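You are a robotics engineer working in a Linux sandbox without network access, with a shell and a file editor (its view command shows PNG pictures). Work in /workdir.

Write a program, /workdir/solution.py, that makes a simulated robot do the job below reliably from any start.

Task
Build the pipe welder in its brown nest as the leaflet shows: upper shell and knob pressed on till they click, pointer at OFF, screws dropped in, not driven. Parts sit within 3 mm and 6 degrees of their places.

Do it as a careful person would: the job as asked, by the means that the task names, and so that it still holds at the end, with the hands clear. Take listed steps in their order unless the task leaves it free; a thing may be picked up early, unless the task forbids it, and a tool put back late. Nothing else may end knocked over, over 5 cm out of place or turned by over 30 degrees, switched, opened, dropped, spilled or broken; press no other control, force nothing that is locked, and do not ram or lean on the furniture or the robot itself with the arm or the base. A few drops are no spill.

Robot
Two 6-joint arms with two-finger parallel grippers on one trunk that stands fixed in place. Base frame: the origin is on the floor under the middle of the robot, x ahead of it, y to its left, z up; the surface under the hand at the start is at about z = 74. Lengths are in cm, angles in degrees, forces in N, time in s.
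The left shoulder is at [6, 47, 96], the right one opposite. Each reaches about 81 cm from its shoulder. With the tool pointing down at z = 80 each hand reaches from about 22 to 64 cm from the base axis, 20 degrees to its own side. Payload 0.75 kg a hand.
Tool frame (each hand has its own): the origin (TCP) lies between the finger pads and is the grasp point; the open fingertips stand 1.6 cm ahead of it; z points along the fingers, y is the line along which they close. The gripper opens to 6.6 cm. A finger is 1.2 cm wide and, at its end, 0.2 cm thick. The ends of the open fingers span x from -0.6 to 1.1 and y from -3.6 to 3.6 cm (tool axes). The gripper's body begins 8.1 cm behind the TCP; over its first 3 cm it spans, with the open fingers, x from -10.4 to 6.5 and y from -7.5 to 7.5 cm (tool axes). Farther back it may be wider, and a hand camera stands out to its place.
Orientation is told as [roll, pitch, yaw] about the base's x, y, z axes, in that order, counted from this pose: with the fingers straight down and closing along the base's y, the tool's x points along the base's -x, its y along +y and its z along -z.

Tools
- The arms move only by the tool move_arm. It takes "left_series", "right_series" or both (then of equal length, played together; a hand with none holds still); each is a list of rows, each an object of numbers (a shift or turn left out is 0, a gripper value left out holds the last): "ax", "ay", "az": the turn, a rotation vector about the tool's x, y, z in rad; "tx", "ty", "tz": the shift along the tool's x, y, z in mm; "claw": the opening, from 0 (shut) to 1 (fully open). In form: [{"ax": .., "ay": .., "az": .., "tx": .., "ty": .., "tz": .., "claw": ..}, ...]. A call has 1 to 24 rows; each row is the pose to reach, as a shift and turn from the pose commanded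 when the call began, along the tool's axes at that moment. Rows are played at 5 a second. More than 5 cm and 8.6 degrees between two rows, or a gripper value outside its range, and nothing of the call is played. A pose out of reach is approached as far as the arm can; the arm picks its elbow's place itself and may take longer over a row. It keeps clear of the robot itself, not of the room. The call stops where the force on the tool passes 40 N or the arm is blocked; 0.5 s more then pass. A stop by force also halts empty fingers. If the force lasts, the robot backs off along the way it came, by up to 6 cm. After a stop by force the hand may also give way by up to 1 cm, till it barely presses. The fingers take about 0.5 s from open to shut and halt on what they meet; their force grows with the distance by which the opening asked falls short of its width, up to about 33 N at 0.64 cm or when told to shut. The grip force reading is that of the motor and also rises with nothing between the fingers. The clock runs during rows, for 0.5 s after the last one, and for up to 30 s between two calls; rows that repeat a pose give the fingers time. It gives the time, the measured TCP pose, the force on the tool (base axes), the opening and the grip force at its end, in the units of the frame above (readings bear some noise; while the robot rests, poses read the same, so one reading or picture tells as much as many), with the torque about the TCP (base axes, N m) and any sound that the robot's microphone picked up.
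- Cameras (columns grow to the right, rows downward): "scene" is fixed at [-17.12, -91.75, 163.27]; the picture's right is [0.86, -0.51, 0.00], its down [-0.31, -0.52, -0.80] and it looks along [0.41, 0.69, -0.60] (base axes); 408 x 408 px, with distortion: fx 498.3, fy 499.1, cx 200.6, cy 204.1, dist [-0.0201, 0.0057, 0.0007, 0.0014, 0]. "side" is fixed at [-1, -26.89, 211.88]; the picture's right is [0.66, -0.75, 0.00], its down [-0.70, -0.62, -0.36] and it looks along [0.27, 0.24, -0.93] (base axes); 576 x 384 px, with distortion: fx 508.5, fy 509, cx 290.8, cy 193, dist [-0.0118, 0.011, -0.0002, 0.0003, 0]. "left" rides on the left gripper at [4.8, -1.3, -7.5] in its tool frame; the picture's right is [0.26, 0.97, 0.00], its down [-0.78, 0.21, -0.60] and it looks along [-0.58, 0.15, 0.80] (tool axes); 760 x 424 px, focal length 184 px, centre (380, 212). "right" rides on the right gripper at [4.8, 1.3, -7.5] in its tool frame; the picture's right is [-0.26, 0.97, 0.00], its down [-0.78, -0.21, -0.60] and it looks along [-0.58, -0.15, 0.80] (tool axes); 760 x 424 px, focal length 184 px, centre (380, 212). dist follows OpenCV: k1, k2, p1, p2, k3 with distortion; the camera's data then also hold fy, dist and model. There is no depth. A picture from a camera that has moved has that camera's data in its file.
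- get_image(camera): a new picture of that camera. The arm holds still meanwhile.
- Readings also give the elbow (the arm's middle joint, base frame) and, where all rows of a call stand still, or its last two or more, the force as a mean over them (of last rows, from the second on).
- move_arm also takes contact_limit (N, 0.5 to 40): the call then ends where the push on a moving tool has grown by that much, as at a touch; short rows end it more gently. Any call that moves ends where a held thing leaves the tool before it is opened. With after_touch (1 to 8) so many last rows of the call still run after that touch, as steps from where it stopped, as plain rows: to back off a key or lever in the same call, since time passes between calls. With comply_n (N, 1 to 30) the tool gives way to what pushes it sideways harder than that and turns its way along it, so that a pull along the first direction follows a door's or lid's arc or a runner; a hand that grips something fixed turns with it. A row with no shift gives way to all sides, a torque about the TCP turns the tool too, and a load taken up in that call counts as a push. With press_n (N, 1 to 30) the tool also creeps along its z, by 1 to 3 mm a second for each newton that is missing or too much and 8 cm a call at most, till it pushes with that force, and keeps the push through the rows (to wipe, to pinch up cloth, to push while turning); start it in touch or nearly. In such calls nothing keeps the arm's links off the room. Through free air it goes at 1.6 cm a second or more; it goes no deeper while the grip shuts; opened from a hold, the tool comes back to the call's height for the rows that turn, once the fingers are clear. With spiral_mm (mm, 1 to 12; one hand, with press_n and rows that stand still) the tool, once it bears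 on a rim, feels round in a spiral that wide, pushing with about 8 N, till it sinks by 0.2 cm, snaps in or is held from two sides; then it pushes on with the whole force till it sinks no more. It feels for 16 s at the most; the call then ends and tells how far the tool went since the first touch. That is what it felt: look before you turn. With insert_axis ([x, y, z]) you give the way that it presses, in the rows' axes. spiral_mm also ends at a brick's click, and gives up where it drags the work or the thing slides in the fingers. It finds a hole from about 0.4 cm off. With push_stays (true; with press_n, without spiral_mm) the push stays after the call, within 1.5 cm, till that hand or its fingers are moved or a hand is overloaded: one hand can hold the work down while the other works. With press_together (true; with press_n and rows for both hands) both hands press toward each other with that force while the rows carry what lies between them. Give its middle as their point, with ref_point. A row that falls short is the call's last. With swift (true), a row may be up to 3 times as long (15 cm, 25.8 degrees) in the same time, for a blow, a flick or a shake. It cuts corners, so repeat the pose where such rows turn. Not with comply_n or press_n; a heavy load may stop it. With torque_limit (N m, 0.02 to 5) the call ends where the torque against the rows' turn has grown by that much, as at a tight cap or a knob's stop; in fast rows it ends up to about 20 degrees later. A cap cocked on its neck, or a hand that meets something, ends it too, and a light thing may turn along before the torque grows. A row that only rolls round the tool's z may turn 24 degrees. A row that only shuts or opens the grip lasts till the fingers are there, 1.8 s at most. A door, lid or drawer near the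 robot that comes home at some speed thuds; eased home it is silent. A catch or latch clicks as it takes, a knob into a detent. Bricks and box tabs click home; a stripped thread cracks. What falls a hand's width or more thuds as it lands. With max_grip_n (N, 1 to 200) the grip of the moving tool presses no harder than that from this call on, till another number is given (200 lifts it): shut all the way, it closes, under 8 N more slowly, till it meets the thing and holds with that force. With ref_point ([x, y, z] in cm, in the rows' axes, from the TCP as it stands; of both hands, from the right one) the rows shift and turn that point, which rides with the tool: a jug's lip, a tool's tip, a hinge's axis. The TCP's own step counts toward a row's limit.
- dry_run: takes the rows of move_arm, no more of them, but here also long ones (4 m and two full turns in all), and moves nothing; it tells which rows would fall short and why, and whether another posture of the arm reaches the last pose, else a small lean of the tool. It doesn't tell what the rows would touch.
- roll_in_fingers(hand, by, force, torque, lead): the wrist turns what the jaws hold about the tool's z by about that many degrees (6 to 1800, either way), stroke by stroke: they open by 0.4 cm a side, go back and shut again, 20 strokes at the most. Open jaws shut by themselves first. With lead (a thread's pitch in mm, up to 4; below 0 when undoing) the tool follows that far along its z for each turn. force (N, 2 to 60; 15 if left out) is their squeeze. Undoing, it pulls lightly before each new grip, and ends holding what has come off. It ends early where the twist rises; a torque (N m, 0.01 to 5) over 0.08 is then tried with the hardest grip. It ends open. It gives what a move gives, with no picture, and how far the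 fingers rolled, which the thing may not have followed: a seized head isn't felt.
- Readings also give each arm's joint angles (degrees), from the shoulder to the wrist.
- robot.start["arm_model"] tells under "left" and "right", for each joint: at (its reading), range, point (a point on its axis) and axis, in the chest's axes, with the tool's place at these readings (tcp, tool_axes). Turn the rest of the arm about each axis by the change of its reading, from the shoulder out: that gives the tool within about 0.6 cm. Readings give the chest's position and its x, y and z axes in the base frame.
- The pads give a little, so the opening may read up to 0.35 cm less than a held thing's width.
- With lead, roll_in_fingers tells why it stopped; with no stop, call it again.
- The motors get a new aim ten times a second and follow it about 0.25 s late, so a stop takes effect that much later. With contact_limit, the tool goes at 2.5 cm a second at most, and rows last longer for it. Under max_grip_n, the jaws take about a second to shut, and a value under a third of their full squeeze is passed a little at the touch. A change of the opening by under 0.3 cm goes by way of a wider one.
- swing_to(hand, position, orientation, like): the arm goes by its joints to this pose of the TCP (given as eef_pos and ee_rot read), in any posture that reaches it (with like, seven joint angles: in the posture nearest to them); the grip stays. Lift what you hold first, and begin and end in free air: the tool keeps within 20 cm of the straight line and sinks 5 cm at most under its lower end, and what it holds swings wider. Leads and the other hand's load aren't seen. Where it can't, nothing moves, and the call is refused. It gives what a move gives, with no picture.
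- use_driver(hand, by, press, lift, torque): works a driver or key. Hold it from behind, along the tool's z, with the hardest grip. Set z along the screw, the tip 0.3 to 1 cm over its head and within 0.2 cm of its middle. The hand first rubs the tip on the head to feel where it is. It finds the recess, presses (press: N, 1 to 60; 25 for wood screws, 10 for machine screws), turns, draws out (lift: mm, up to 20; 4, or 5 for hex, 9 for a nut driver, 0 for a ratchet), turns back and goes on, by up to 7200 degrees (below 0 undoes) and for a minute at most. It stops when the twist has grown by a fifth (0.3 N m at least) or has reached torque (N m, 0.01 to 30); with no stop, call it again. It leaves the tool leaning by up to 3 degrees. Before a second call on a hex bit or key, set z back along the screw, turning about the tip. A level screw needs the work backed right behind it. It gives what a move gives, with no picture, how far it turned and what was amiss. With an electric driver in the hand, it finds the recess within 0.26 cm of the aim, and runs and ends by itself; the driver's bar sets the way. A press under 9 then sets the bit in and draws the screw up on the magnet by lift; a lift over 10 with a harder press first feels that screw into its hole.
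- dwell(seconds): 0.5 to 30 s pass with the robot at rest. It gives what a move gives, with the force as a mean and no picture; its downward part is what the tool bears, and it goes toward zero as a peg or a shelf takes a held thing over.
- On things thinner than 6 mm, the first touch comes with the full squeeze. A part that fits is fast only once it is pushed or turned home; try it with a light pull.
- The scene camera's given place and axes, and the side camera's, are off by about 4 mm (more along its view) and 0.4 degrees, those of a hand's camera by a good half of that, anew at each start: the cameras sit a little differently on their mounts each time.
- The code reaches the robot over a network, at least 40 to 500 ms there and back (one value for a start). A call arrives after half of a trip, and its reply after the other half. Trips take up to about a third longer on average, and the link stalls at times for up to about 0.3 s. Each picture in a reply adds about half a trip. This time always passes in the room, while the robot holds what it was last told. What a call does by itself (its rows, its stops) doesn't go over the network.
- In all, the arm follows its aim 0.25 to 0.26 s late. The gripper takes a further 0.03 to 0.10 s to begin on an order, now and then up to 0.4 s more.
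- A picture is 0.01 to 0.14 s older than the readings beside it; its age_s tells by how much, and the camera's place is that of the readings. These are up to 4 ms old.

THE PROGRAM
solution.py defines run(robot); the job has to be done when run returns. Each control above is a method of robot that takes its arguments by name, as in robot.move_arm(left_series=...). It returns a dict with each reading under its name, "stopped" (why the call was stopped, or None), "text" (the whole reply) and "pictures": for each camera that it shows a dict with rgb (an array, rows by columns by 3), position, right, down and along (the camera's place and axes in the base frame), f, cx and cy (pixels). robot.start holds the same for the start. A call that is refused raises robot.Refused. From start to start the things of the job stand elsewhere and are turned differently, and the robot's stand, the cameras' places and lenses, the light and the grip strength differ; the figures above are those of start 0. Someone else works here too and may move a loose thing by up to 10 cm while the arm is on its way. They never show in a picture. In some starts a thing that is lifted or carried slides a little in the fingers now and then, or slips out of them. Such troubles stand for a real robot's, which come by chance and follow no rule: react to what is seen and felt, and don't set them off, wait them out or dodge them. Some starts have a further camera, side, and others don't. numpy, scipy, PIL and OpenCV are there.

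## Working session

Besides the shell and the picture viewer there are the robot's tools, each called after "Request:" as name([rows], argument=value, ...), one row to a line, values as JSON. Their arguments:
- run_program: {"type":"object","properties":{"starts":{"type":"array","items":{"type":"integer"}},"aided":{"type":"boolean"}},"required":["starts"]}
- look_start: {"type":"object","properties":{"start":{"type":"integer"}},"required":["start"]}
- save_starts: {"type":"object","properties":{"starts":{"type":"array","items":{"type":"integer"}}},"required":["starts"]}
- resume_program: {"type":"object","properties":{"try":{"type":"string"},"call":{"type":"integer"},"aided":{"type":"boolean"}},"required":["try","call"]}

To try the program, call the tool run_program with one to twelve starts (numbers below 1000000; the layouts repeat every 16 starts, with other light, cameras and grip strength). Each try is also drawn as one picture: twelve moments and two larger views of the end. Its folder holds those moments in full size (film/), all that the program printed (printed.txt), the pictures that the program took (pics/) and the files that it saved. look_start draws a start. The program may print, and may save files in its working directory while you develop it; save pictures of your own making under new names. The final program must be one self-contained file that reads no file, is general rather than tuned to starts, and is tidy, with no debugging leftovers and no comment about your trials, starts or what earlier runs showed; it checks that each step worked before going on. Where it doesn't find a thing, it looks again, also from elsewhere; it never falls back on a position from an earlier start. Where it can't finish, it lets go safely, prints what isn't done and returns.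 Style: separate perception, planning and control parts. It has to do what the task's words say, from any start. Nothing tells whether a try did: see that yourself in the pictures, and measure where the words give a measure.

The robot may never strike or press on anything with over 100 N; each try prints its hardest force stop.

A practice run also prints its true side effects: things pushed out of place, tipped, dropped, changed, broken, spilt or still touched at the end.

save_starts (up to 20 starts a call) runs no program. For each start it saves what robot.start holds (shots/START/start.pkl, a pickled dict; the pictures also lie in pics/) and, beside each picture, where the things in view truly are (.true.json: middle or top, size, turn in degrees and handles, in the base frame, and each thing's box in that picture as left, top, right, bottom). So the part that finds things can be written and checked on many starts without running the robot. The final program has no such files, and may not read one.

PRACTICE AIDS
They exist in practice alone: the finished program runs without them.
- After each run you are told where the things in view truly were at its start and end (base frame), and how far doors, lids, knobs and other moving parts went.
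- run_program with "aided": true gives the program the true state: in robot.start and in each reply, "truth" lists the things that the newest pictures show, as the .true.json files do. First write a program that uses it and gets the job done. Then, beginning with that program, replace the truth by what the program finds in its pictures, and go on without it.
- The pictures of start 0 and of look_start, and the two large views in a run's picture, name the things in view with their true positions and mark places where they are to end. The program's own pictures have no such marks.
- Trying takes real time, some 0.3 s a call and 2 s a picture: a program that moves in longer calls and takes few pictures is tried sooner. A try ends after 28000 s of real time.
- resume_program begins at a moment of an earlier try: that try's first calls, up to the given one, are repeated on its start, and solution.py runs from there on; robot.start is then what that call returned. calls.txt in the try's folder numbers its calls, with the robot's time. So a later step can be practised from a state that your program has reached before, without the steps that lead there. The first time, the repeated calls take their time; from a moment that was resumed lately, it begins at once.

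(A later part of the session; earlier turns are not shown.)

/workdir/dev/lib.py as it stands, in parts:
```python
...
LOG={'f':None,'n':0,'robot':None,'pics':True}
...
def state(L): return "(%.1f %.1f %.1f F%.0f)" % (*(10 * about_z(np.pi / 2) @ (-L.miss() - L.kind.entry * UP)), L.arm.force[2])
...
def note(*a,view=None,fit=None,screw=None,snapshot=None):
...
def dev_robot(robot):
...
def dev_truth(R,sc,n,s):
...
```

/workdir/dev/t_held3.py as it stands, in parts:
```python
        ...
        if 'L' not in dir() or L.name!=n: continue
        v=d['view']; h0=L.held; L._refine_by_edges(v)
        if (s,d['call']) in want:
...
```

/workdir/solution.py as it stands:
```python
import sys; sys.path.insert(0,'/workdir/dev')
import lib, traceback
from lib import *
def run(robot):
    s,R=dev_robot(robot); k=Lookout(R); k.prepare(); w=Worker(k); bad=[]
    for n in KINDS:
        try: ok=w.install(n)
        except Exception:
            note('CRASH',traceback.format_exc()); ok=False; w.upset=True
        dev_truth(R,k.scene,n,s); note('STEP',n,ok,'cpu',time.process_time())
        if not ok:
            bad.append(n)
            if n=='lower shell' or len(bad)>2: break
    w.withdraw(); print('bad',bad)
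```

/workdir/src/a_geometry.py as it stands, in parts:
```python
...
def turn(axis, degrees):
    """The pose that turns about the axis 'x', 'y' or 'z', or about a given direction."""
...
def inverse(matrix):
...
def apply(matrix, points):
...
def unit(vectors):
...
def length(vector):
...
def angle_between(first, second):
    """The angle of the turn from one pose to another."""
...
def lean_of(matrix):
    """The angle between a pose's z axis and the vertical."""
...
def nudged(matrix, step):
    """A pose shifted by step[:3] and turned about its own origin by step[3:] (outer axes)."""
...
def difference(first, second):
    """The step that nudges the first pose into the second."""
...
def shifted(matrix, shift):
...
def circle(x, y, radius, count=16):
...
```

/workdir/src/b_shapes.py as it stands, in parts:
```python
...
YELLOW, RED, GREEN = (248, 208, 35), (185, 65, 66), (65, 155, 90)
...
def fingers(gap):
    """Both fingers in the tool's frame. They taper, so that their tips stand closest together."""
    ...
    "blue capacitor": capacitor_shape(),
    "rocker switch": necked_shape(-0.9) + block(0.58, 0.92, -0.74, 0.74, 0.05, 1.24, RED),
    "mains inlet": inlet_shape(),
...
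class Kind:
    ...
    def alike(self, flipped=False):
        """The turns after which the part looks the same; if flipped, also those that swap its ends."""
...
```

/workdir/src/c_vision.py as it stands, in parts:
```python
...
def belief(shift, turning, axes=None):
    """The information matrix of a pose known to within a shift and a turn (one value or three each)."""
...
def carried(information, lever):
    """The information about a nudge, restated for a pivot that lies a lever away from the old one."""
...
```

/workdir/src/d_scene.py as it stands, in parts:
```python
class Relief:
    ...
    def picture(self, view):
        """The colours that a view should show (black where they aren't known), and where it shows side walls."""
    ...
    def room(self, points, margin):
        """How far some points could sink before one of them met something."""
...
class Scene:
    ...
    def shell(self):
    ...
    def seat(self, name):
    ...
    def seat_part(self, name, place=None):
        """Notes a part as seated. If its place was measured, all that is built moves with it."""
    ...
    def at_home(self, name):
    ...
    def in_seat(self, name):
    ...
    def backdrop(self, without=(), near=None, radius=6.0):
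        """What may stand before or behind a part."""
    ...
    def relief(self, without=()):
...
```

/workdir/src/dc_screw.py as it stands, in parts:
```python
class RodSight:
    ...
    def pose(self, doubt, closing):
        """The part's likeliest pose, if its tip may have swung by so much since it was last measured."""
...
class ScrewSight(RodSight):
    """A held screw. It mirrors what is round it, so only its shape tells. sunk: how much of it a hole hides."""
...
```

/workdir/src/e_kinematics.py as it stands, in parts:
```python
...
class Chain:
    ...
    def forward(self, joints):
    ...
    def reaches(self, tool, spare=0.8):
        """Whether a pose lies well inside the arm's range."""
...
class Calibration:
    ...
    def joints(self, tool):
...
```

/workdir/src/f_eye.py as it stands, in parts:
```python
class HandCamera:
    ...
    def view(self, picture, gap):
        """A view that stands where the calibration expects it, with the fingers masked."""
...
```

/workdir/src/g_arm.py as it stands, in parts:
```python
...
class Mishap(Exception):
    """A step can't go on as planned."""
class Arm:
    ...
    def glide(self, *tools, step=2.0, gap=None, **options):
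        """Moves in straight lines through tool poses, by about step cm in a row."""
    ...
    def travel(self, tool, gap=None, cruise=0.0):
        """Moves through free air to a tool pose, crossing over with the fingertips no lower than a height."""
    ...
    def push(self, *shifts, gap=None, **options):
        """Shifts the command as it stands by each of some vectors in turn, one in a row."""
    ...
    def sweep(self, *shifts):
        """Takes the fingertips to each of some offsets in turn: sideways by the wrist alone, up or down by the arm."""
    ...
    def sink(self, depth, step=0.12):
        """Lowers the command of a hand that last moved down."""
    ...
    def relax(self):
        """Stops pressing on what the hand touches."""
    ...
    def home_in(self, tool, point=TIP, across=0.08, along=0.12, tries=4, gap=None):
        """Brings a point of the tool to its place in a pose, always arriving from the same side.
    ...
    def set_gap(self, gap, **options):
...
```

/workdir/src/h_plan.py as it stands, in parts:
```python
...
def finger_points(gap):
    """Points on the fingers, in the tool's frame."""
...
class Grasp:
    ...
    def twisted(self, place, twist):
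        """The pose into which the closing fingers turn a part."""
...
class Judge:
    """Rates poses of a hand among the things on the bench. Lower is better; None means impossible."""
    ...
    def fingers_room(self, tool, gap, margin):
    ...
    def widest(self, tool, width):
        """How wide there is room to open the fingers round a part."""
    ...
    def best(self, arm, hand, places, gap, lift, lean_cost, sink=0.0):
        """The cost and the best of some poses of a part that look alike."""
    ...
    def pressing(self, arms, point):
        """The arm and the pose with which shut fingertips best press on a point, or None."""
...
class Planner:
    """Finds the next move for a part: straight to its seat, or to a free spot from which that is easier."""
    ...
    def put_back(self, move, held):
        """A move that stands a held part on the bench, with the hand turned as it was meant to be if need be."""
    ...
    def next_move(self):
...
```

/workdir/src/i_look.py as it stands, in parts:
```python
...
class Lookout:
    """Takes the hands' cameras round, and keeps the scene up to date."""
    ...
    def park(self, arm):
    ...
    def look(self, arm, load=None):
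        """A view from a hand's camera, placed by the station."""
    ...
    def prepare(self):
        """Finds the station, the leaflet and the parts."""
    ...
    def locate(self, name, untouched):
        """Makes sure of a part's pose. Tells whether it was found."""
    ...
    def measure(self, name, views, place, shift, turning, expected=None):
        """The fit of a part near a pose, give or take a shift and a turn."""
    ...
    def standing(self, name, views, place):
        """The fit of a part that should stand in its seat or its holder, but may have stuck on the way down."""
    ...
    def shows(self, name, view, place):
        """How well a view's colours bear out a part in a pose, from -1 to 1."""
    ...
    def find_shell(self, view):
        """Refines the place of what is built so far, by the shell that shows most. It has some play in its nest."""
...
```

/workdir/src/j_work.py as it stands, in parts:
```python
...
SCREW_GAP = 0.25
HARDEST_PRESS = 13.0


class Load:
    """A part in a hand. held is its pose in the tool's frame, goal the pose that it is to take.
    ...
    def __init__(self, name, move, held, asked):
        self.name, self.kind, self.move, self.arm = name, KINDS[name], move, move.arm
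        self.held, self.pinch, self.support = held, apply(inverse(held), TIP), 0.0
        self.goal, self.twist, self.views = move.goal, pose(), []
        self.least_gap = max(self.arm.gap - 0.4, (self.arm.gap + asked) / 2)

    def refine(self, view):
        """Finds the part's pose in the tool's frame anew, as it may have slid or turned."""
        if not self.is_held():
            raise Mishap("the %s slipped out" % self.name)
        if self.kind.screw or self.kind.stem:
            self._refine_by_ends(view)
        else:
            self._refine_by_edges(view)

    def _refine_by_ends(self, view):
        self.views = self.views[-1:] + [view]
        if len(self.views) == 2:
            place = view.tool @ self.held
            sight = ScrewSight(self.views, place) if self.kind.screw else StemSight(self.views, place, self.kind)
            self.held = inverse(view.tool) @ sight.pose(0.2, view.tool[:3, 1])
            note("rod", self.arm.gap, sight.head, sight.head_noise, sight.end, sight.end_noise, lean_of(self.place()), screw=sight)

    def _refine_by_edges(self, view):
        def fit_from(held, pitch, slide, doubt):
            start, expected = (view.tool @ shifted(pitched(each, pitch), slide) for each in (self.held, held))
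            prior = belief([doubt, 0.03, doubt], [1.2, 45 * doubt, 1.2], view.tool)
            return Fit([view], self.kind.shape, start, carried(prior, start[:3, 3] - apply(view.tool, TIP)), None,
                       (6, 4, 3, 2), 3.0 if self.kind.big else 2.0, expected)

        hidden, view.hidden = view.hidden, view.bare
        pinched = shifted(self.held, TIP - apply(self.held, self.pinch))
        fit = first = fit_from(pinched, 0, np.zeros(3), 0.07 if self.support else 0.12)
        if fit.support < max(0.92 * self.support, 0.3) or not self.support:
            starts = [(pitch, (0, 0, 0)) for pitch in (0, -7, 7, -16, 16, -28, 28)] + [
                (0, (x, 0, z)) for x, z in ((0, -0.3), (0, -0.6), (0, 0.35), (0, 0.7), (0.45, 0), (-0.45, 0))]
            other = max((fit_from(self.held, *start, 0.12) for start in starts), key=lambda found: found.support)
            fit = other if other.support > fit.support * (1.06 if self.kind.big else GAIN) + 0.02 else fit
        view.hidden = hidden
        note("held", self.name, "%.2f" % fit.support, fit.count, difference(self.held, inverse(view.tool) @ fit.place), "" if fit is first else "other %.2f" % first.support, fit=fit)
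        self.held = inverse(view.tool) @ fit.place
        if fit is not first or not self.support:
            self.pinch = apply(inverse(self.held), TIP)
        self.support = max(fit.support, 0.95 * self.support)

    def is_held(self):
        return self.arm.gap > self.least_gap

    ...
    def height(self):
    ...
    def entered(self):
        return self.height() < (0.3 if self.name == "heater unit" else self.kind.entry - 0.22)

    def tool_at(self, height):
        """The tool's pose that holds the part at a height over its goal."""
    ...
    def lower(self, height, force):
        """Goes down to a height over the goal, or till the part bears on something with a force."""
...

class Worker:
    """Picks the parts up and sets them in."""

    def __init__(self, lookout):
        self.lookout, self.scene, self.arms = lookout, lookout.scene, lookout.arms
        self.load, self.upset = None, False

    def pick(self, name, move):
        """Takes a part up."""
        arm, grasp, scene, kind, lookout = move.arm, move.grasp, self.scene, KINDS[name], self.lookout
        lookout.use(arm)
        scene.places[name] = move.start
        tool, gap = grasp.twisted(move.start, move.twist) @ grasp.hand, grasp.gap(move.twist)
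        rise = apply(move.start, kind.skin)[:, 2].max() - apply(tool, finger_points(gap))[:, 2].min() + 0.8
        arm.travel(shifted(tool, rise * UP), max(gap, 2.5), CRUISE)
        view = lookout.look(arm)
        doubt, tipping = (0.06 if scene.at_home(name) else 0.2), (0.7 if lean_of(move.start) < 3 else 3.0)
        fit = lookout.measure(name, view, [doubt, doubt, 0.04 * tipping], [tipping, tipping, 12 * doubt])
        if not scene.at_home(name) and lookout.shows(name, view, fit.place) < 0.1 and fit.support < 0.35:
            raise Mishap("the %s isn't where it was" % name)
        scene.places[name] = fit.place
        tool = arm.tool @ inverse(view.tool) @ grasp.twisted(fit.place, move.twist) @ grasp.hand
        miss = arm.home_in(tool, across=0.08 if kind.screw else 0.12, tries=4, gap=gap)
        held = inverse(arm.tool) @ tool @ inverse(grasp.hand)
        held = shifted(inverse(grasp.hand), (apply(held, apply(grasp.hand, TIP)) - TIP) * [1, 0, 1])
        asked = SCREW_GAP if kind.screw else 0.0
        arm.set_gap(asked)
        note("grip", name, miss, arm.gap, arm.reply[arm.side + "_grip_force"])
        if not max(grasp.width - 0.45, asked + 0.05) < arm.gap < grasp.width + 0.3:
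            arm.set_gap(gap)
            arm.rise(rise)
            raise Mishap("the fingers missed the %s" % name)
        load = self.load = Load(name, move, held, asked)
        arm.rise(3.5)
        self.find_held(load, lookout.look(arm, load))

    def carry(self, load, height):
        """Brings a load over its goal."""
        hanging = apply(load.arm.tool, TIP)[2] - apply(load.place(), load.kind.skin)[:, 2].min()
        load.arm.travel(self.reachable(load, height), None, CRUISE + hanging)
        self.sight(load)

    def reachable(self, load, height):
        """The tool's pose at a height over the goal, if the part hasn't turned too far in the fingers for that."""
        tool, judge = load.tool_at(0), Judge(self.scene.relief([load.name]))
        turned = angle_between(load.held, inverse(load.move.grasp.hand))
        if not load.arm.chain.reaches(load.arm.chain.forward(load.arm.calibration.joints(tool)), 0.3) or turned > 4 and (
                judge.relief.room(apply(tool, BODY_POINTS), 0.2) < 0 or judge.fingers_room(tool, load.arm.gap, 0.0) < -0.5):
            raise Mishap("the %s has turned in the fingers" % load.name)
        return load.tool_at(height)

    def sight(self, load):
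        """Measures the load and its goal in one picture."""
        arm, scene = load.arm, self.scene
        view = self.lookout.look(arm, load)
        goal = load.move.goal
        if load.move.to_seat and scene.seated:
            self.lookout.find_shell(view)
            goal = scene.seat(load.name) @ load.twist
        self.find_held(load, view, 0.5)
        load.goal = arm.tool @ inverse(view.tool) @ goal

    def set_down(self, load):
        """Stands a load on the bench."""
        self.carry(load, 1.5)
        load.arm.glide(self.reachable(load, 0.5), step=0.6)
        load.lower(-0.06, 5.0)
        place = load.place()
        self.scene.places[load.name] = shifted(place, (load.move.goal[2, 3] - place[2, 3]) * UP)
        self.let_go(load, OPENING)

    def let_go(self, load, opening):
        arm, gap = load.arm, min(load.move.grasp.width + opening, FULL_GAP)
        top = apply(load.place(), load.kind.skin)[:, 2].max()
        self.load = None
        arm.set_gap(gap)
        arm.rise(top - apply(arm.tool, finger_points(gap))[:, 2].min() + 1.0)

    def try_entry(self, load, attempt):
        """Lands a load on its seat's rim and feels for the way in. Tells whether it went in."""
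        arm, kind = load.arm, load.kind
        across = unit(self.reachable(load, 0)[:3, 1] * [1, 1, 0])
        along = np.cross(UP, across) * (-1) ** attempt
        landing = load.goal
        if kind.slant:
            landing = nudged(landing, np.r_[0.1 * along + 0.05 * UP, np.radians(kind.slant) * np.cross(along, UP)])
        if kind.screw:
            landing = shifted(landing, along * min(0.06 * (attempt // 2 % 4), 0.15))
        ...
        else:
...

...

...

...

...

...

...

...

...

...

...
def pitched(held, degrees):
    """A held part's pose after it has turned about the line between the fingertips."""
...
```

View /workdir/v/a.png

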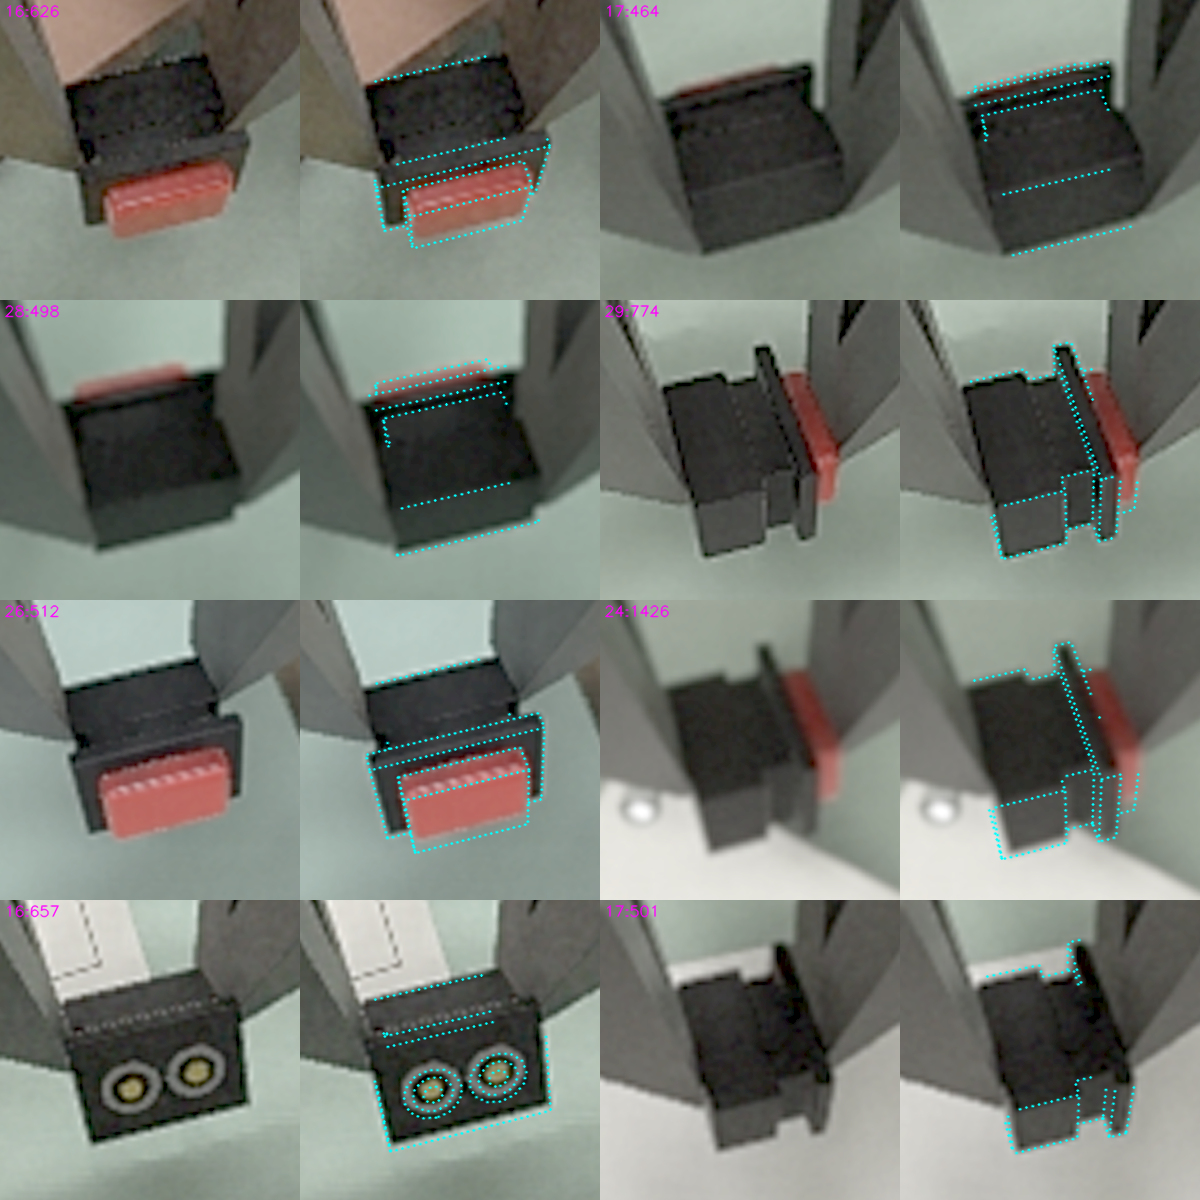

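```bash
cd /workdir; python - <<'EOF'
def cut(f,a,b,new):
    s=open('src/'+f).read(); i=s.index(a); j=s.index(b,i) if b else len(s); open('src/'+f,'w').write(s[:i]+new+s[j:])
def sub(f,a,b,n=1):
    s=open('src/'+f).read(); assert s.count(a)==1,(f,a,s.count(a)); open('src/'+f,'w').write(s.replace(a,b))
sub('b_shapes.py','-0.74, 0.74, 0.05, 1.24, RED','-0.74, 0.74, 0.27, 1.21, RED')
cut('j_work.py','    def _refine_by_edges(self','    def is_held(self','''    def _refine_by_edges(self, view, others):
        """One picture hardly tells depth, so a pose leaves the last one only by turning, or by sliding one way."""
        def fit_from(pitch=0, x=0, z=0, doubts=(0.05, 3.0, 0.05)):
            start, expected = (view.tool @ shifted(pitched(held, pitch), (x, 0, z)) for held in (self.held, pinched))
            prior = belief([doubts[0], 0.03, doubts[2]], [1.2, doubts[1], 1.2], view.tool)
            return Fit([view], self.kind.shape, start, carried(prior, start[:3, 3] - apply(view.tool, TIP)), others,
                       (6, 4, 3, 2), 3.0 if self.kind.big else 2.0, expected)

        hidden, view.hidden = view.hidden, view.bare
        pinched = shifted(self.held, TIP - apply(self.held, self.pinch))
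        fit = first = fit_from() if self.support else fit_from(doubts=(0.07, 2.0, 0.15))
        if fit.support < max(0.92 * self.support, 0.3):
            fits = [fit_from(pitch=pitch, doubts=(0.07, 5, 0.07)) for pitch in (-7, 7, -16, 16, -28, 28)]
            fits += [fit_from(x=x, doubts=(0.2, 2, 0.04)) for x in (-0.4, 0.4)]
            fits += [fit_from(z=z, doubts=(0.04, 2, 0.2)) for z in (-0.3, 0.3, 0.7)]
            other = max(fits, key=lambda found: found.support)
            fit = other if other.support > fit.support * (1.06 if self.kind.big else GAIN) + 0.02 else fit
        view.hidden = hidden
        note("held", self.name, "%.2f" % fit.support, fit.count, difference(self.held, inverse(view.tool) @ fit.place), "" if fit is first else "other %.2f" % first.support, fit=fit)
        self.held = inverse(view.tool) @ fit.place
        if fit is not first or not self.support:
            self.pinch = apply(inverse(self.held), TIP)
        self.support = max(fit.support, 0.95 * self.support)

''')
EOF
cd dev; sed -i "s/L._refine_by_edges(v)/L._refine_by_edges(v,d['scene'].backdrop([n],apply(v.tool,TIP)))/" t_held2.py t_held3.py; (python t_held2.py 1.1 > /tmp/o1 & python t_held2.py 1.2 > /tmp/o2; wait); cut -c1-150 /tmp/o1 | grep -v "capacitor', 24"; echo; cut -c1-90 /tmp/o2 | grep -v "capacitor', 24" | grep -E "^\(|blue|termi"
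```

```text
lower shell      n 47 new med [0.02 0.   0.03 0.2 ] p85 [0.06 0.05 0.08 0.58] old [0.02 0.01 0.03 0.23] [0.06 0.06 0.08 0.59]
lamp keeper      n 25 new med [ 0.03  0.   -0.06 -0.3 ] p85 [0.08 0.05 0.11 0.73] old [ 0.03  0.   -0.07 -0.31] [0.08 0.05 0.12 0.67]
mica shield      n 49 new med [ 0.04  0.01  0.01 -0.09] p85 [0.1  0.04 0.07 1.66] old [0.   0.01 0.   0.06] [0.08 0.04 0.1  1.56]
dial thermostat  n 33 new med [-0.   -0.02 -0.01  0.31] p85 [0.08 0.07 0.07 0.86] old [ 0.   -0.02  0.01  0.18] [0.09 0.06 0.09 0.96]
shaft bush       n 32 new med [ 0.05  0.01 -0.01  0.39] p85 [0.08 0.07 0.15 0.77] old [ 0.05  0.01 -0.02  0.34] [0.08 0.07 0.14 0.87]
terminal block   n 68 new med [ 0.02 -0.   -0.01 -0.35] p85 [0.08 0.05 0.09 2.54] old [ 0.01  0.01  0.   -0.1 ] [0.11 0.04 0.15 2.46]
blue capacitor   n 77 new med [ 0.04  0.02 -0.05 -0.12] p85 [0.16 0.06 0.35 8.88] old [ 0.03  0.01 -0.05  0.23] [0.15 0.05 0.3  5.33]
rocker switch    n 30 new med [ 0.05  0.03 -0.11 -0.02] p85 [0.15 0.1  0.2  0.87] old [ 0.06  0.03 -0.15 -0.44] [0.13 0.09 0.23 1.11]
mains inlet      n 25 new med [ 0.07 -0.01 -0.11 -0.37] p85 [0.12 0.07 0.19 0.95] old [ 0.08 -0.02 -0.11 -0.29] [0.15 0.07 0.21 5.64]
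heater unit      n138 new med [-0.04  0.02  0.03 -0.03] p85 [0.09 0.07 0.07 0.53] old [-0.04  0.02  0.03 -0.05] [0.09 0.07 0.07 0.49]
upper shell      n136 new med [ 0.02 -0.   -0.02  0.01] p85 [0.06 0.05 0.06 0.84] old [ 0.02 -0.    0.01 -0.1 ] [0.07 0.05 0.05 0.73]
pointer knob     n  6 new med [-0.   -0.    0.03 -0.01] p85 [0.06 0.34 0.12 2.16] old [0.01 0.01 0.03 0.18] [0.05 0.16 0.11 0.91]
('pointer knob', 16, 786, 1) [-0.06  1.08  0.3   6.63 -0.01  0.44  0.17  1.26]
('shaft bush', 20, 347, 2) [-0.02 -0.03  0.06  5.8  -0.   -0.02  0.03  0.65]
('blue capacitor', 20, 553, 3) [ 0.08 -0.02 -0.68  0.06  0.06 -0.03 -0.01  0.59]
('blue capacitor', 20, 560, 4) [ 0.12 -0.03 -0.4  -0.66 -0.03 -0.04 -0.03  3.09]
('terminal block', 28, 343, 5) [ 0.24 -0.04  0.05 27.27  0.12 -0.05  0.13  0.56]
('terminal block', 28, 359, 8) [ 0.02  0.03  0.1  -6.49  0.12  0.03  0.08 -7.72]
('mica shield', 29, 336, 6) [ 0.18  0.02 -0.06 -5.05  0.02  0.02  0.22  5.12]
('mica shield', 29, 351, 8) [ 0.13 -0.02  0.02  5.78 -0.14 -0.01  0.22 -1.56]
('terminal block', 29, 542, 3) [ -0.31   0.05  -0.44 -17.34   0.07   0.01  -0.11  -0.45]
('terminal block', 29, 569, 3) [ -0.18   0.01  -0.48 -18.41  -0.01   0.    -0.19  -4.39]
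('terminal block', 29, 571, 4) [ -0.16  -0.02  -0.47 -18.78   0.01  -0.03  -0.17  -4.38]

terminal block   n 68 new med [ 0.02 -0.   -0.01 -0.35] p85 [0.08 0.05 0.08 2.47] old [ 0.
blue capacitor   n 77 new med [ 0.04  0.02 -0.04 -0.17] p85 [0.16 0.06 0.24 8.16] old [ 0.
('pointer knob', 16, 786, 1) [-0.06  1.08  0.3   6.63 -0.01  0.44  0.17  1.26]
('terminal block', 28, 343, 5) [ 0.24 -0.04  0.05 27.27  0.12 -0.05  0.13  0.56]
('terminal block', 28, 359, 8) [ 0.09  0.03  0.03 -5.06  0.12  0.03  0.08 -7.72]
('terminal block', 29, 542, 3) [ -0.31   0.05  -0.44 -17.34   0.07   0.01  -0.11  -0.45]
('terminal block', 29, 569, 3) [ -0.18   0.01  -0.48 -18.41  -0.01   0.    -0.19  -4.39]
('terminal block', 29, 571, 4) [ -0.16  -0.02  -0.47 -18.78   0.01  -0.03  -0.17  -4.38]
```

```bash
cd /workdir; python - <<'EOF'
def cut(f,a,b,new):
    s=open('src/'+f).read(); i=s.index(a); j=s.index(b,i) if b else len(s); open('src/'+f,'w').write(s[:i]+new+s[j:])
def sub(f,a,b,n=1):
    s=open('src/'+f).read(); assert s.count(a)==1,(f,a,s.count(a)); open('src/'+f,'w').write(s.replace(a,b))
f='j_work.py'
sub(f,'fits = [fit_from(pitch=pitch, doubts=(0.07, 5, 0.07)) for pitch in (-7, 7, -16, 16, -28, 28)]',
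'''fits = [fit_from(pitch=pitch, doubts=(doubt, 5, doubt)) for size, doubt in ((7, 0.07), (16, 0.15), (28, 0.2))
                    for pitch in (-size, size)]''')
sub(f,'GAIN','1.17')
cut(f,'    def refine(self','    def _refine_by_ends','''    def refine(self, view, scene):
        """Finds the part's pose in the tool's frame anew, as it may have slid or turned."""
        if not self.is_held():
            raise Mishap("the %s slipped out" % self.name)
        if self.kind.screw or self.kind.stem and self.tries:
            self._refine_by_ends(view)
        elif not self.kind.stem:
            self._refine_by_edges(view, scene.backdrop([self.name], apply(view.tool, TIP)))

''')
sub(f,'''        self.goal, self.twist, self.views = move.goal, pose(), []
''','''        self.goal, self.twist, self.views, self.tries = move.goal, pose(), [], 0
''')
sub(f,'''(0.3 if self.name == "heater unit" else self.kind.entry - 0.22)''','''(0.3 if self.name == "heater unit" else self.kind.entry - 0.22)''')
cut(f,'class Worker:',None,'''class Worker:
    """Picks the parts up and sets them in."""

    def __init__(self, lookout):
        self.lookout, self.scene, self.arms = lookout, lookout.scene, lookout.arms
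        self.load, self.upset = None, False

    def pick(self, name, move):
        """Takes a part up."""
        arm, grasp, scene, kind, lookout = move.arm, move.grasp, self.scene, KINDS[name], self.lookout
        lookout.use(arm)
        scene.places[name] = move.start
        tool, gap = grasp.twisted(move.start, move.twist) @ grasp.hand, grasp.gap(move.twist)
        rise = apply(move.start, kind.skin)[:, 2].max() - apply(tool, finger_points(gap))[:, 2].min() + 0.8
        arm.travel(shifted(tool, rise * UP), max(gap, 2.5), CRUISE)
        view = lookout.look(arm)
        doubt, tipping = (0.06 if scene.at_home(name) else 0.2), (0.7 if lean_of(move.start) < 3 else 3.0)
        fit = lookout.measure(name, [view], move.start, [doubt, doubt, 0.04 * tipping], [tipping, tipping, 12 * doubt])
        if not scene.at_home(name) and lookout.shows(name, view, fit.place) < 0.1 and fit.support < 0.35:
            raise Mishap("the %s isn't where it was" % name)
        scene.places[name] = fit.place
        tool = arm.tool @ inverse(view.tool) @ grasp.twisted(fit.place, move.twist) @ grasp.hand
        miss = arm.home_in(tool, across=0.08 if kind.screw else 0.12, tries=4, gap=gap)
        if grasp.width > 1:
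            arm.set_gap(grasp.width - 0.1)
        asked = SCREW_GAP if kind.screw else 0.0
        arm.set_gap(asked)
        held = inverse(arm.tool) @ tool @ inverse(grasp.hand)
        held = shifted(inverse(grasp.hand), (apply(held, apply(grasp.hand, TIP)) - TIP) * [1, 0, 1])
        note("grip", name, miss, arm.gap, arm.grip, arm.force[2])
        if not max(grasp.width - 0.45, asked + 0.05) < arm.gap < grasp.width + 0.3:
            arm.set_gap(gap)
            arm.rise(rise)
            raise Mishap("the fingers missed the %s" % name)
        load = self.load = Load(name, move, held, asked)
        load.twist = inverse(self.target(load)) @ move.goal
        arm.rise(3.5)
        load.refine(lookout.look(arm, load), scene)

    def target(self, load):
        """The load's goal in the scene. Its own goal also allows for the arm's error."""
        return (self.scene.seat(load.name) if load.move.to_seat else load.move.goal) @ load.twist

    def is_reachable(self, load):
        """Whether the hand can bring a load to its goal, the way that it now sits in the fingers."""
        arm, tool = load.arm, load.tool_at(0)
        if not arm.chain.reaches(arm.chain.forward(arm.calibration.joints(tool)), 0.3):
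            return False
        if angle_between(load.held, inverse(load.move.grasp.hand)) < 4:
            return True
        judge = Judge(self.scene.relief([load.name]))
        return judge.relief.room(apply(tool, BODY_POINTS), 0.2) > 0 and judge.fingers_room(tool, arm.gap, 0.0) > -0.5

    def carry(self, load, height):
        """Brings a load over its goal, or over one that looks alike if it has turned in the fingers."""
        arm = load.arm
        for attempt in range(3):
            if not self.is_reachable(load):
                _, goal = Judge(self.scene.relief([load.name])).best(
                    arm, inverse(load.held), [load.goal @ twist for twist in load.kind.alike()], arm.gap, height, 0.35, 0.4)
                if goal is None:
                    break
                load.twist, load.goal = load.twist @ inverse(load.goal) @ goal, goal
            hanging = apply(arm.tool, TIP)[2] - apply(load.place(), load.kind.skin)[:, 2].min()
            arm.travel(load.tool_at(height), None, CRUISE + hanging)
            self.sight(load)
            if self.is_reachable(load):
                return
        raise Mishap("the %s has turned in the fingers" % load.name)

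    def sight(self, load):
        """Measures the load and its goal in one picture."""
        view = self.lookout.look(load.arm, load)
        if load.move.to_seat and self.scene.seated:
            self.lookout.find_shell(view)
        load.refine(view, self.scene)
        load.goal = load.arm.tool @ inverse(view.tool) @ self.target(load)

    def set_down(self, load):
        """Stands a load on the bench."""
        load.arm.glide(load.tool_at(0.5), step=0.6)
        load.lower(-0.15, 5.0)
        self.scene.places[load.name] = self.target(load) @ inverse(load.goal) @ shifted(load.place(), -load.height() * UP)
        self.let_go(load)

    def let_go(self, load):
        """Opens the fingers as far as there is room, and lifts them clear."""
        arm, width, judge = load.arm, load.move.grasp.width, Judge(self.scene.relief([load.name]))
        tool = self.target(load) @ inverse(load.goal) @ arm.tool
        top = apply(load.place(), load.kind.skin)[:, 2].max()
        arm.relax()
        self.load, gap = None, judge.widest(tool, width)
        arm.set_gap(gap)
        note("open", gap, arm.gap, arm.grip, arm.force[2])
        if arm.gap > gap + 0.05 and arm.grip > 1.5:
            gap = min(arm.gap + 0.4, FULL_GAP)
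            arm.set_gap(gap)
        wider = judge.widest(shifted(tool, 0.5 * UP), width)
        if wider > gap + 0.3:
            arm.rise(0.6)
            gap = wider
        arm.rise(max(top - apply(arm.tool, finger_points(gap))[:, 2].min() + 1.0, 1.0), gap)

    def try_entry(self, load):
        """Lands a load on its seat's rim and feels for the way in. Tells whether it went in."""
        arm, kind = load.arm, load.kind
        across = unit(load.tool_at(0)[:3, 1] * [1, 1, 0])
        along = np.cross(UP, across) * (-1) ** load.tries
        landing = load.goal
        if kind.slant:
            landing = nudged(landing, np.r_[0.1 * along + 0.05 * UP, np.radians(kind.slant) * np.cross(along, UP)])
        if kind.screw:
            landing = shifted(landing, along * min(0.06 * (load.tries // 2 % 4), 0.15))
        arm.home_in(shifted(landing, (kind.entry + (0.3 if kind.big else 0.2)) * UP) @ inverse(load.held),
                    apply(load.held, kind.nose), 0.06 if kind.screw else 0.08, 0.15, 3)
        trace = [state(load)]
        if load.name == "heater unit":
            load.lower(0.12, 5.0)
        elif arm.force[2] < 5:
            arm.sink(load.height() - kind.entry + (0.08 if kind.slant else 0.18))
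        trace += ["land", state(load)]
        if not kind.slant and not load.entered() and arm.force[2] < 4:
            arm.sink(0.15)
            trace += [state(load)]
        if not kind.screw and not load.entered() and arm.force[2] > 6:
            arm.push(UP * min(0.035 * (arm.force[2] - 4), 0.3))
            trace += ["ease", state(load)]
        if not kind.slant and not kind.screw and not load.entered():
            toward = unit(load.miss() * [1, 1, 0])
            arm.sweep(*[toward * reach for reach in (0.2, 0.35, 0.35, 0, 0)])
            trace += ["sweep", state(load)]
        if not kind.screw and not load.entered():
            miss = load.miss() * [1, 1, 0]
            middle, end = miss @ across, miss @ along - 0.24
            arm.sweep(*[across * (middle + side) + along * reach for side, reach in zip(
                [0.3, 0.3, -0.3, -0.3] * 3, np.linspace(end + 0.42, end, 12))], miss - 0.1 * along, miss - 0.1 * UP)
            trace += ["raster", state(load)]
        if not load.entered() and arm.force[2] < 4.5:
            arm.sink(0.15)
            trace += [state(load)]
        note("TRY", load.name, "IN" if load.entered() else "no", *trace)
        return load.entered()

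    def is_in_hole(self, load):
        """Checks with a look that a screw goes down its hole, and not past the shell."""
        view, kind = self.lookout.look(load.arm, load), load.kind
        place, hole = view.tool @ load.held, apply(self.scene.seat(load.name), kind.entry * UP)
        sunk = hole[2] - place[2, 3]
        sight = ScrewSight([view], place, sunk)
        across, along = sight.end + sight.axes @ (apply(place, sunk * UP) - hole)
        note("hole", across, along, sight.end_noise, state(load), screw=sight)
        return abs(across) < 0.3 and along > -0.5

    def push_home(self, load):
        """Takes a load that has entered down to where it can be let go. Tells whether it got there."""
        arm, kind, heard = load.arm, load.kind, len(load.arm.sounds)
        if kind.screw:
            load.lower(kind.entry - 0.5, 5.0)
            if not self.is_in_hole(load):
                return False
        elif not kind.stem:
            load.refine(self.lookout.look(arm, load), self.scene)
        note("in", state(load), lean_of(load.place()))
        if load.height() > kind.entry - 0.12 or lean_of(load.place()) > kind.slant + 4:
            return False
        load.lower(kind.drop, 7.0)
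        for wiggle in range(3):
            if load.height() > kind.drop + 0.15 and len(arm.sounds) == heard:
                miss = load.miss() * [1, 1, 0]
                arm.sweep(*[miss + [x, y, 0] for x, y in circle(0, 0, 0.2, 6)], miss)
                load.lower(kind.drop, 7.0)
                note("wiggle", state(load))
        if load.name == "pointer knob" and load.height() < 0.35 and len(arm.sounds) == heard:
            load.lower(-0.3, 9.0)
        note("down", state(load))
        return load.height() < kind.drop + 0.25 and length(load.miss()[:2]) < 0.33

    def insert(self, load):
        """Brings a load from over its seat into it, and lets it go."""
        arm, kind = load.arm, load.kind
        while not (self.try_entry(load) and self.push_home(load)):
            load.tries += 1
            if load.tries == (20 if kind.screw else 6 if kind.big else 10):
                raise Mishap("the %s doesn't go in" % load.name)
            arm.rise(max(kind.entry + 0.7 - load.height(), 0.3))
            if kind.screw or kind.stem:
                load.views = [self.lookout.look(arm, load)]
                arm.rise(1.0)
            self.sight(load)
            if not self.is_reachable(load):
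                self.carry(load, kind.entry + 1.2)
        self.scene.places[load.name] = self.target(load)
        self.let_go(load)

    def is_seated(self, name, arm):
        """Checks with a look whether a part that was let go sits in its seat."""
        arm.set_gap(max(arm.gap, min(arm.gap + 1.5, 4.0)))
        fit = self.lookout.standing(name, [self.lookout.look(arm)], self.scene.places[name])
        self.scene.places[name] = fit.place
        return fit.support > 0.22 and self.scene.in_seat(name)

    def catches(self):
        """How many catches hold, going by the sounds."""
        return self.lookout.sounds.count("snap") - self.lookout.sounds.count("pop")

    def press(self, name, button):
        """Presses on a point of a seated part with shut fingertips, till it clicks or the press is hard."""
        point = apply(self.scene.seat(name), button)
        choice = Judge(self.scene.relief()).pressing(self.arms, point + 0.3 * UP)
        if choice is None:
            return
        arm, tool = choice
        self.lookout.use(arm)
        arm.travel(shifted(tool, 1.5 * UP), 0, CRUISE)
        view, before = self.lookout.look(arm), self.catches()
        arm.home_in(arm.tool @ inverse(view.tool) @ shifted(tool, 0.2 * UP), across=0.15, along=0.2, tries=2)
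        for step in range(10):
            arm.sink(0.2)
            note("press", apply(arm.tool, TIP) - point, arm.force, arm.sounds)
            if arm.force[2] > HARDEST_PRESS or self.catches() != before:
                break
        arm.rise(2.5)

    def latch(self):
        """Presses the seated parts that have a catch until each has clicked. Tells whether they all hold."""
        names = [name for name in self.scene.seated if KINDS[name].buttons]
        for name in names[::-1]:
            for button in KINDS[name].buttons:
                if self.catches() < len(names):
                    self.press(name, button)
        return self.catches() >= len(names)

    def recover(self):
        """Gets the hand clear after a mishap, and stands what it still holds on the bench."""
        load, arm = self.load, self.lookout.active
        if load is not None:
            self.scene.places[load.name] = load.place()
        arm.rise(max(1.0, CRUISE - 1 - apply(arm.tool, TIP)[2]))
        if load is not None and load.is_held():
            load.move = Planner(self.scene, [arm], load.name).put_back(load.move, load.held)
            load.goal, load.twist = load.move.goal, pose()
            arm.travel(load.tool_at(2.0), None, CRUISE + 2)
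            self.set_down(load)
        self.load, self.upset = None, False

    def place(self, name):
        """Makes one move with a part. Tells whether it then sits in its seat."""
        move = Planner(self.scene, self.arms, name).next_move()
        if move is None:
            raise Mishap("no hand can take the %s as it lies" % name)
        note("PLAN", name, move.arm.side, move.grasp.width, move.grasp.lean, move.twist, move.to_seat, move.cost)
        self.pick(name, move)
        if not move.to_seat:
            self.carry(self.load, 1.5)
            self.set_down(self.load)
            return False
        self.carry(self.load, KINDS[name].entry + 1.2)
        self.insert(self.load)
        return self.is_seated(name, move.arm)

    def install(self, name):
        """Does one part's step of the leaflet. Tells whether that worked."""
        scene, jammed = self.scene, False
        for attempt in range(ATTEMPTS):
            note("ATTEMPT", name, attempt, snapshot=(self, name))
            try:
                if self.upset:
                    self.recover()
                if name not in scene.seated:
                    if not self.lookout.locate(name, attempt == 0):
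                        return False
                    if (jammed or not scene.in_seat(name)) and not self.place(name):
                        jammed = False
                        continue
                    scene.seat_part(name)
                if self.latch():
                    return True
                if KINDS[name].buttons:
                    scene.seated.remove(name)
                    jammed = True
            except Mishap as mishap:
                note("MISHAP", str(mishap))
                self.upset = True
        return False

    def withdraw(self):
        """Lets go of what is held and takes both hands away."""
        for attempt in range(4):
            try:
                if self.upset:
                    self.recover()
                for arm in self.arms:
                    self.lookout.park(arm)
                return
            except Mishap:
                self.upset = True


def pitched(held, degrees):
    """A held part's pose after it has turned about the line between the fingertips."""
    return pose(TIP) @ turn("y", degrees) @ pose(-TIP) @ held
''')
sub(f,'HARDEST_PRESS = 13.0\n','HARDEST_PRESS = 13.0\nATTEMPTS = 10\n')
EOF
cd dev; time python t_plan.py 2>&1 | tail -20 | cut -c1-260; cat t_plan.py
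```

```text
from lib import *
LOOSE=[n for n,k in KINDS.items() if k.home is None]
for s in map(int,sys.argv[1:]):
    V,st,M=survey_of(s); sc=true_scene(s); R=FakeRobot(s); arms=[Arm(R,h,[]) for h in('left','right')]; o=[]
    f='/tmp/found%d.pkl'%s
    if not os.path.exists(f):
        s2=Scene(st); s2.leaflet=find_leaflet(V,st); F=Stock(s2,V,LOOSE).take(LOOSE); pickle.dump(({n:inverse(M)@x.place for n,x in F.items()},inverse(M)@s2.leaflet),open(f,'wb'))
    F,sc.leaflet=pickle.load(open(f,'rb')); T=truth(s)
    for n in LOOSE:
        if n not in F: o.append(n+' NOTFOUND'); continue
        if abs(lean_of(F[n])-T[n]['tilt'])<20: sc.places[n]=F[n]
        else: o.append('(%s side wrong)'%n[:4])
    for n in KINDS:
        w=''; t0=time.time()
        for k in range(4):
            m=Planner(sc,arms,n).next_move()
            if m is None: w+='NONE'; break
            w+='%s%d/%d%s%s'%(m.arm.side[0],m.grasp.lean,m.cost,'t%d'%m.twist if m.twist else '','' if m.to_seat else '>'); sc.places[n]=m.goal
            if m.to_seat: break
        sc.places[n]=sc.seat(n); sc.seated.append(n); dt=time.time()-t0
        o.append((n[:3] if n[:3]!='scr' else '')+':'+w+('(%ds)'%dt if dt>5 else ''))
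    print(s,*o,flush=True)
real	0m0.938s
user	0m0.642s
sys	0m0.151s
```

```bash
cd /workdir; cat > dev/sol_full.py <<'EOF'
import sys; sys.path.insert(0,'/workdir/dev')
import lib, traceback
from lib import *
lib.ATTEMPTS=6
class Late(BaseException): pass
def run(robot):
    s,R=dev_robot(robot); k=Lookout(R); k.prepare(); w=Worker(k); bad=[]
    inner=lib.note
    def timed(*a,**kw):
        inner(*a,**kw)
        if a[0]=='ATTEMPT' and LOG['clock']>2100: raise Late()
    lib.note=timed
    for n in KINDS:
        try: ok=w.install(n)
        except Late: bad.append('late '+n); break
        except Exception:
            note('CRASH',traceback.format_exc()); ok=False; w.upset=True
        dev_truth(R,k.scene,n,s); note('STEP',n,ok,'cpu',time.process_time())
        if not ok:
            bad.append(n)
            if n.endswith('shell') or len(bad)>2: break
    w.withdraw(); print('bad',bad)
EOF
cp dev/sol_full.py solution.py; rm -rf bak/src_025; cp -r src bak/src_025
```

```text
(no output)
```

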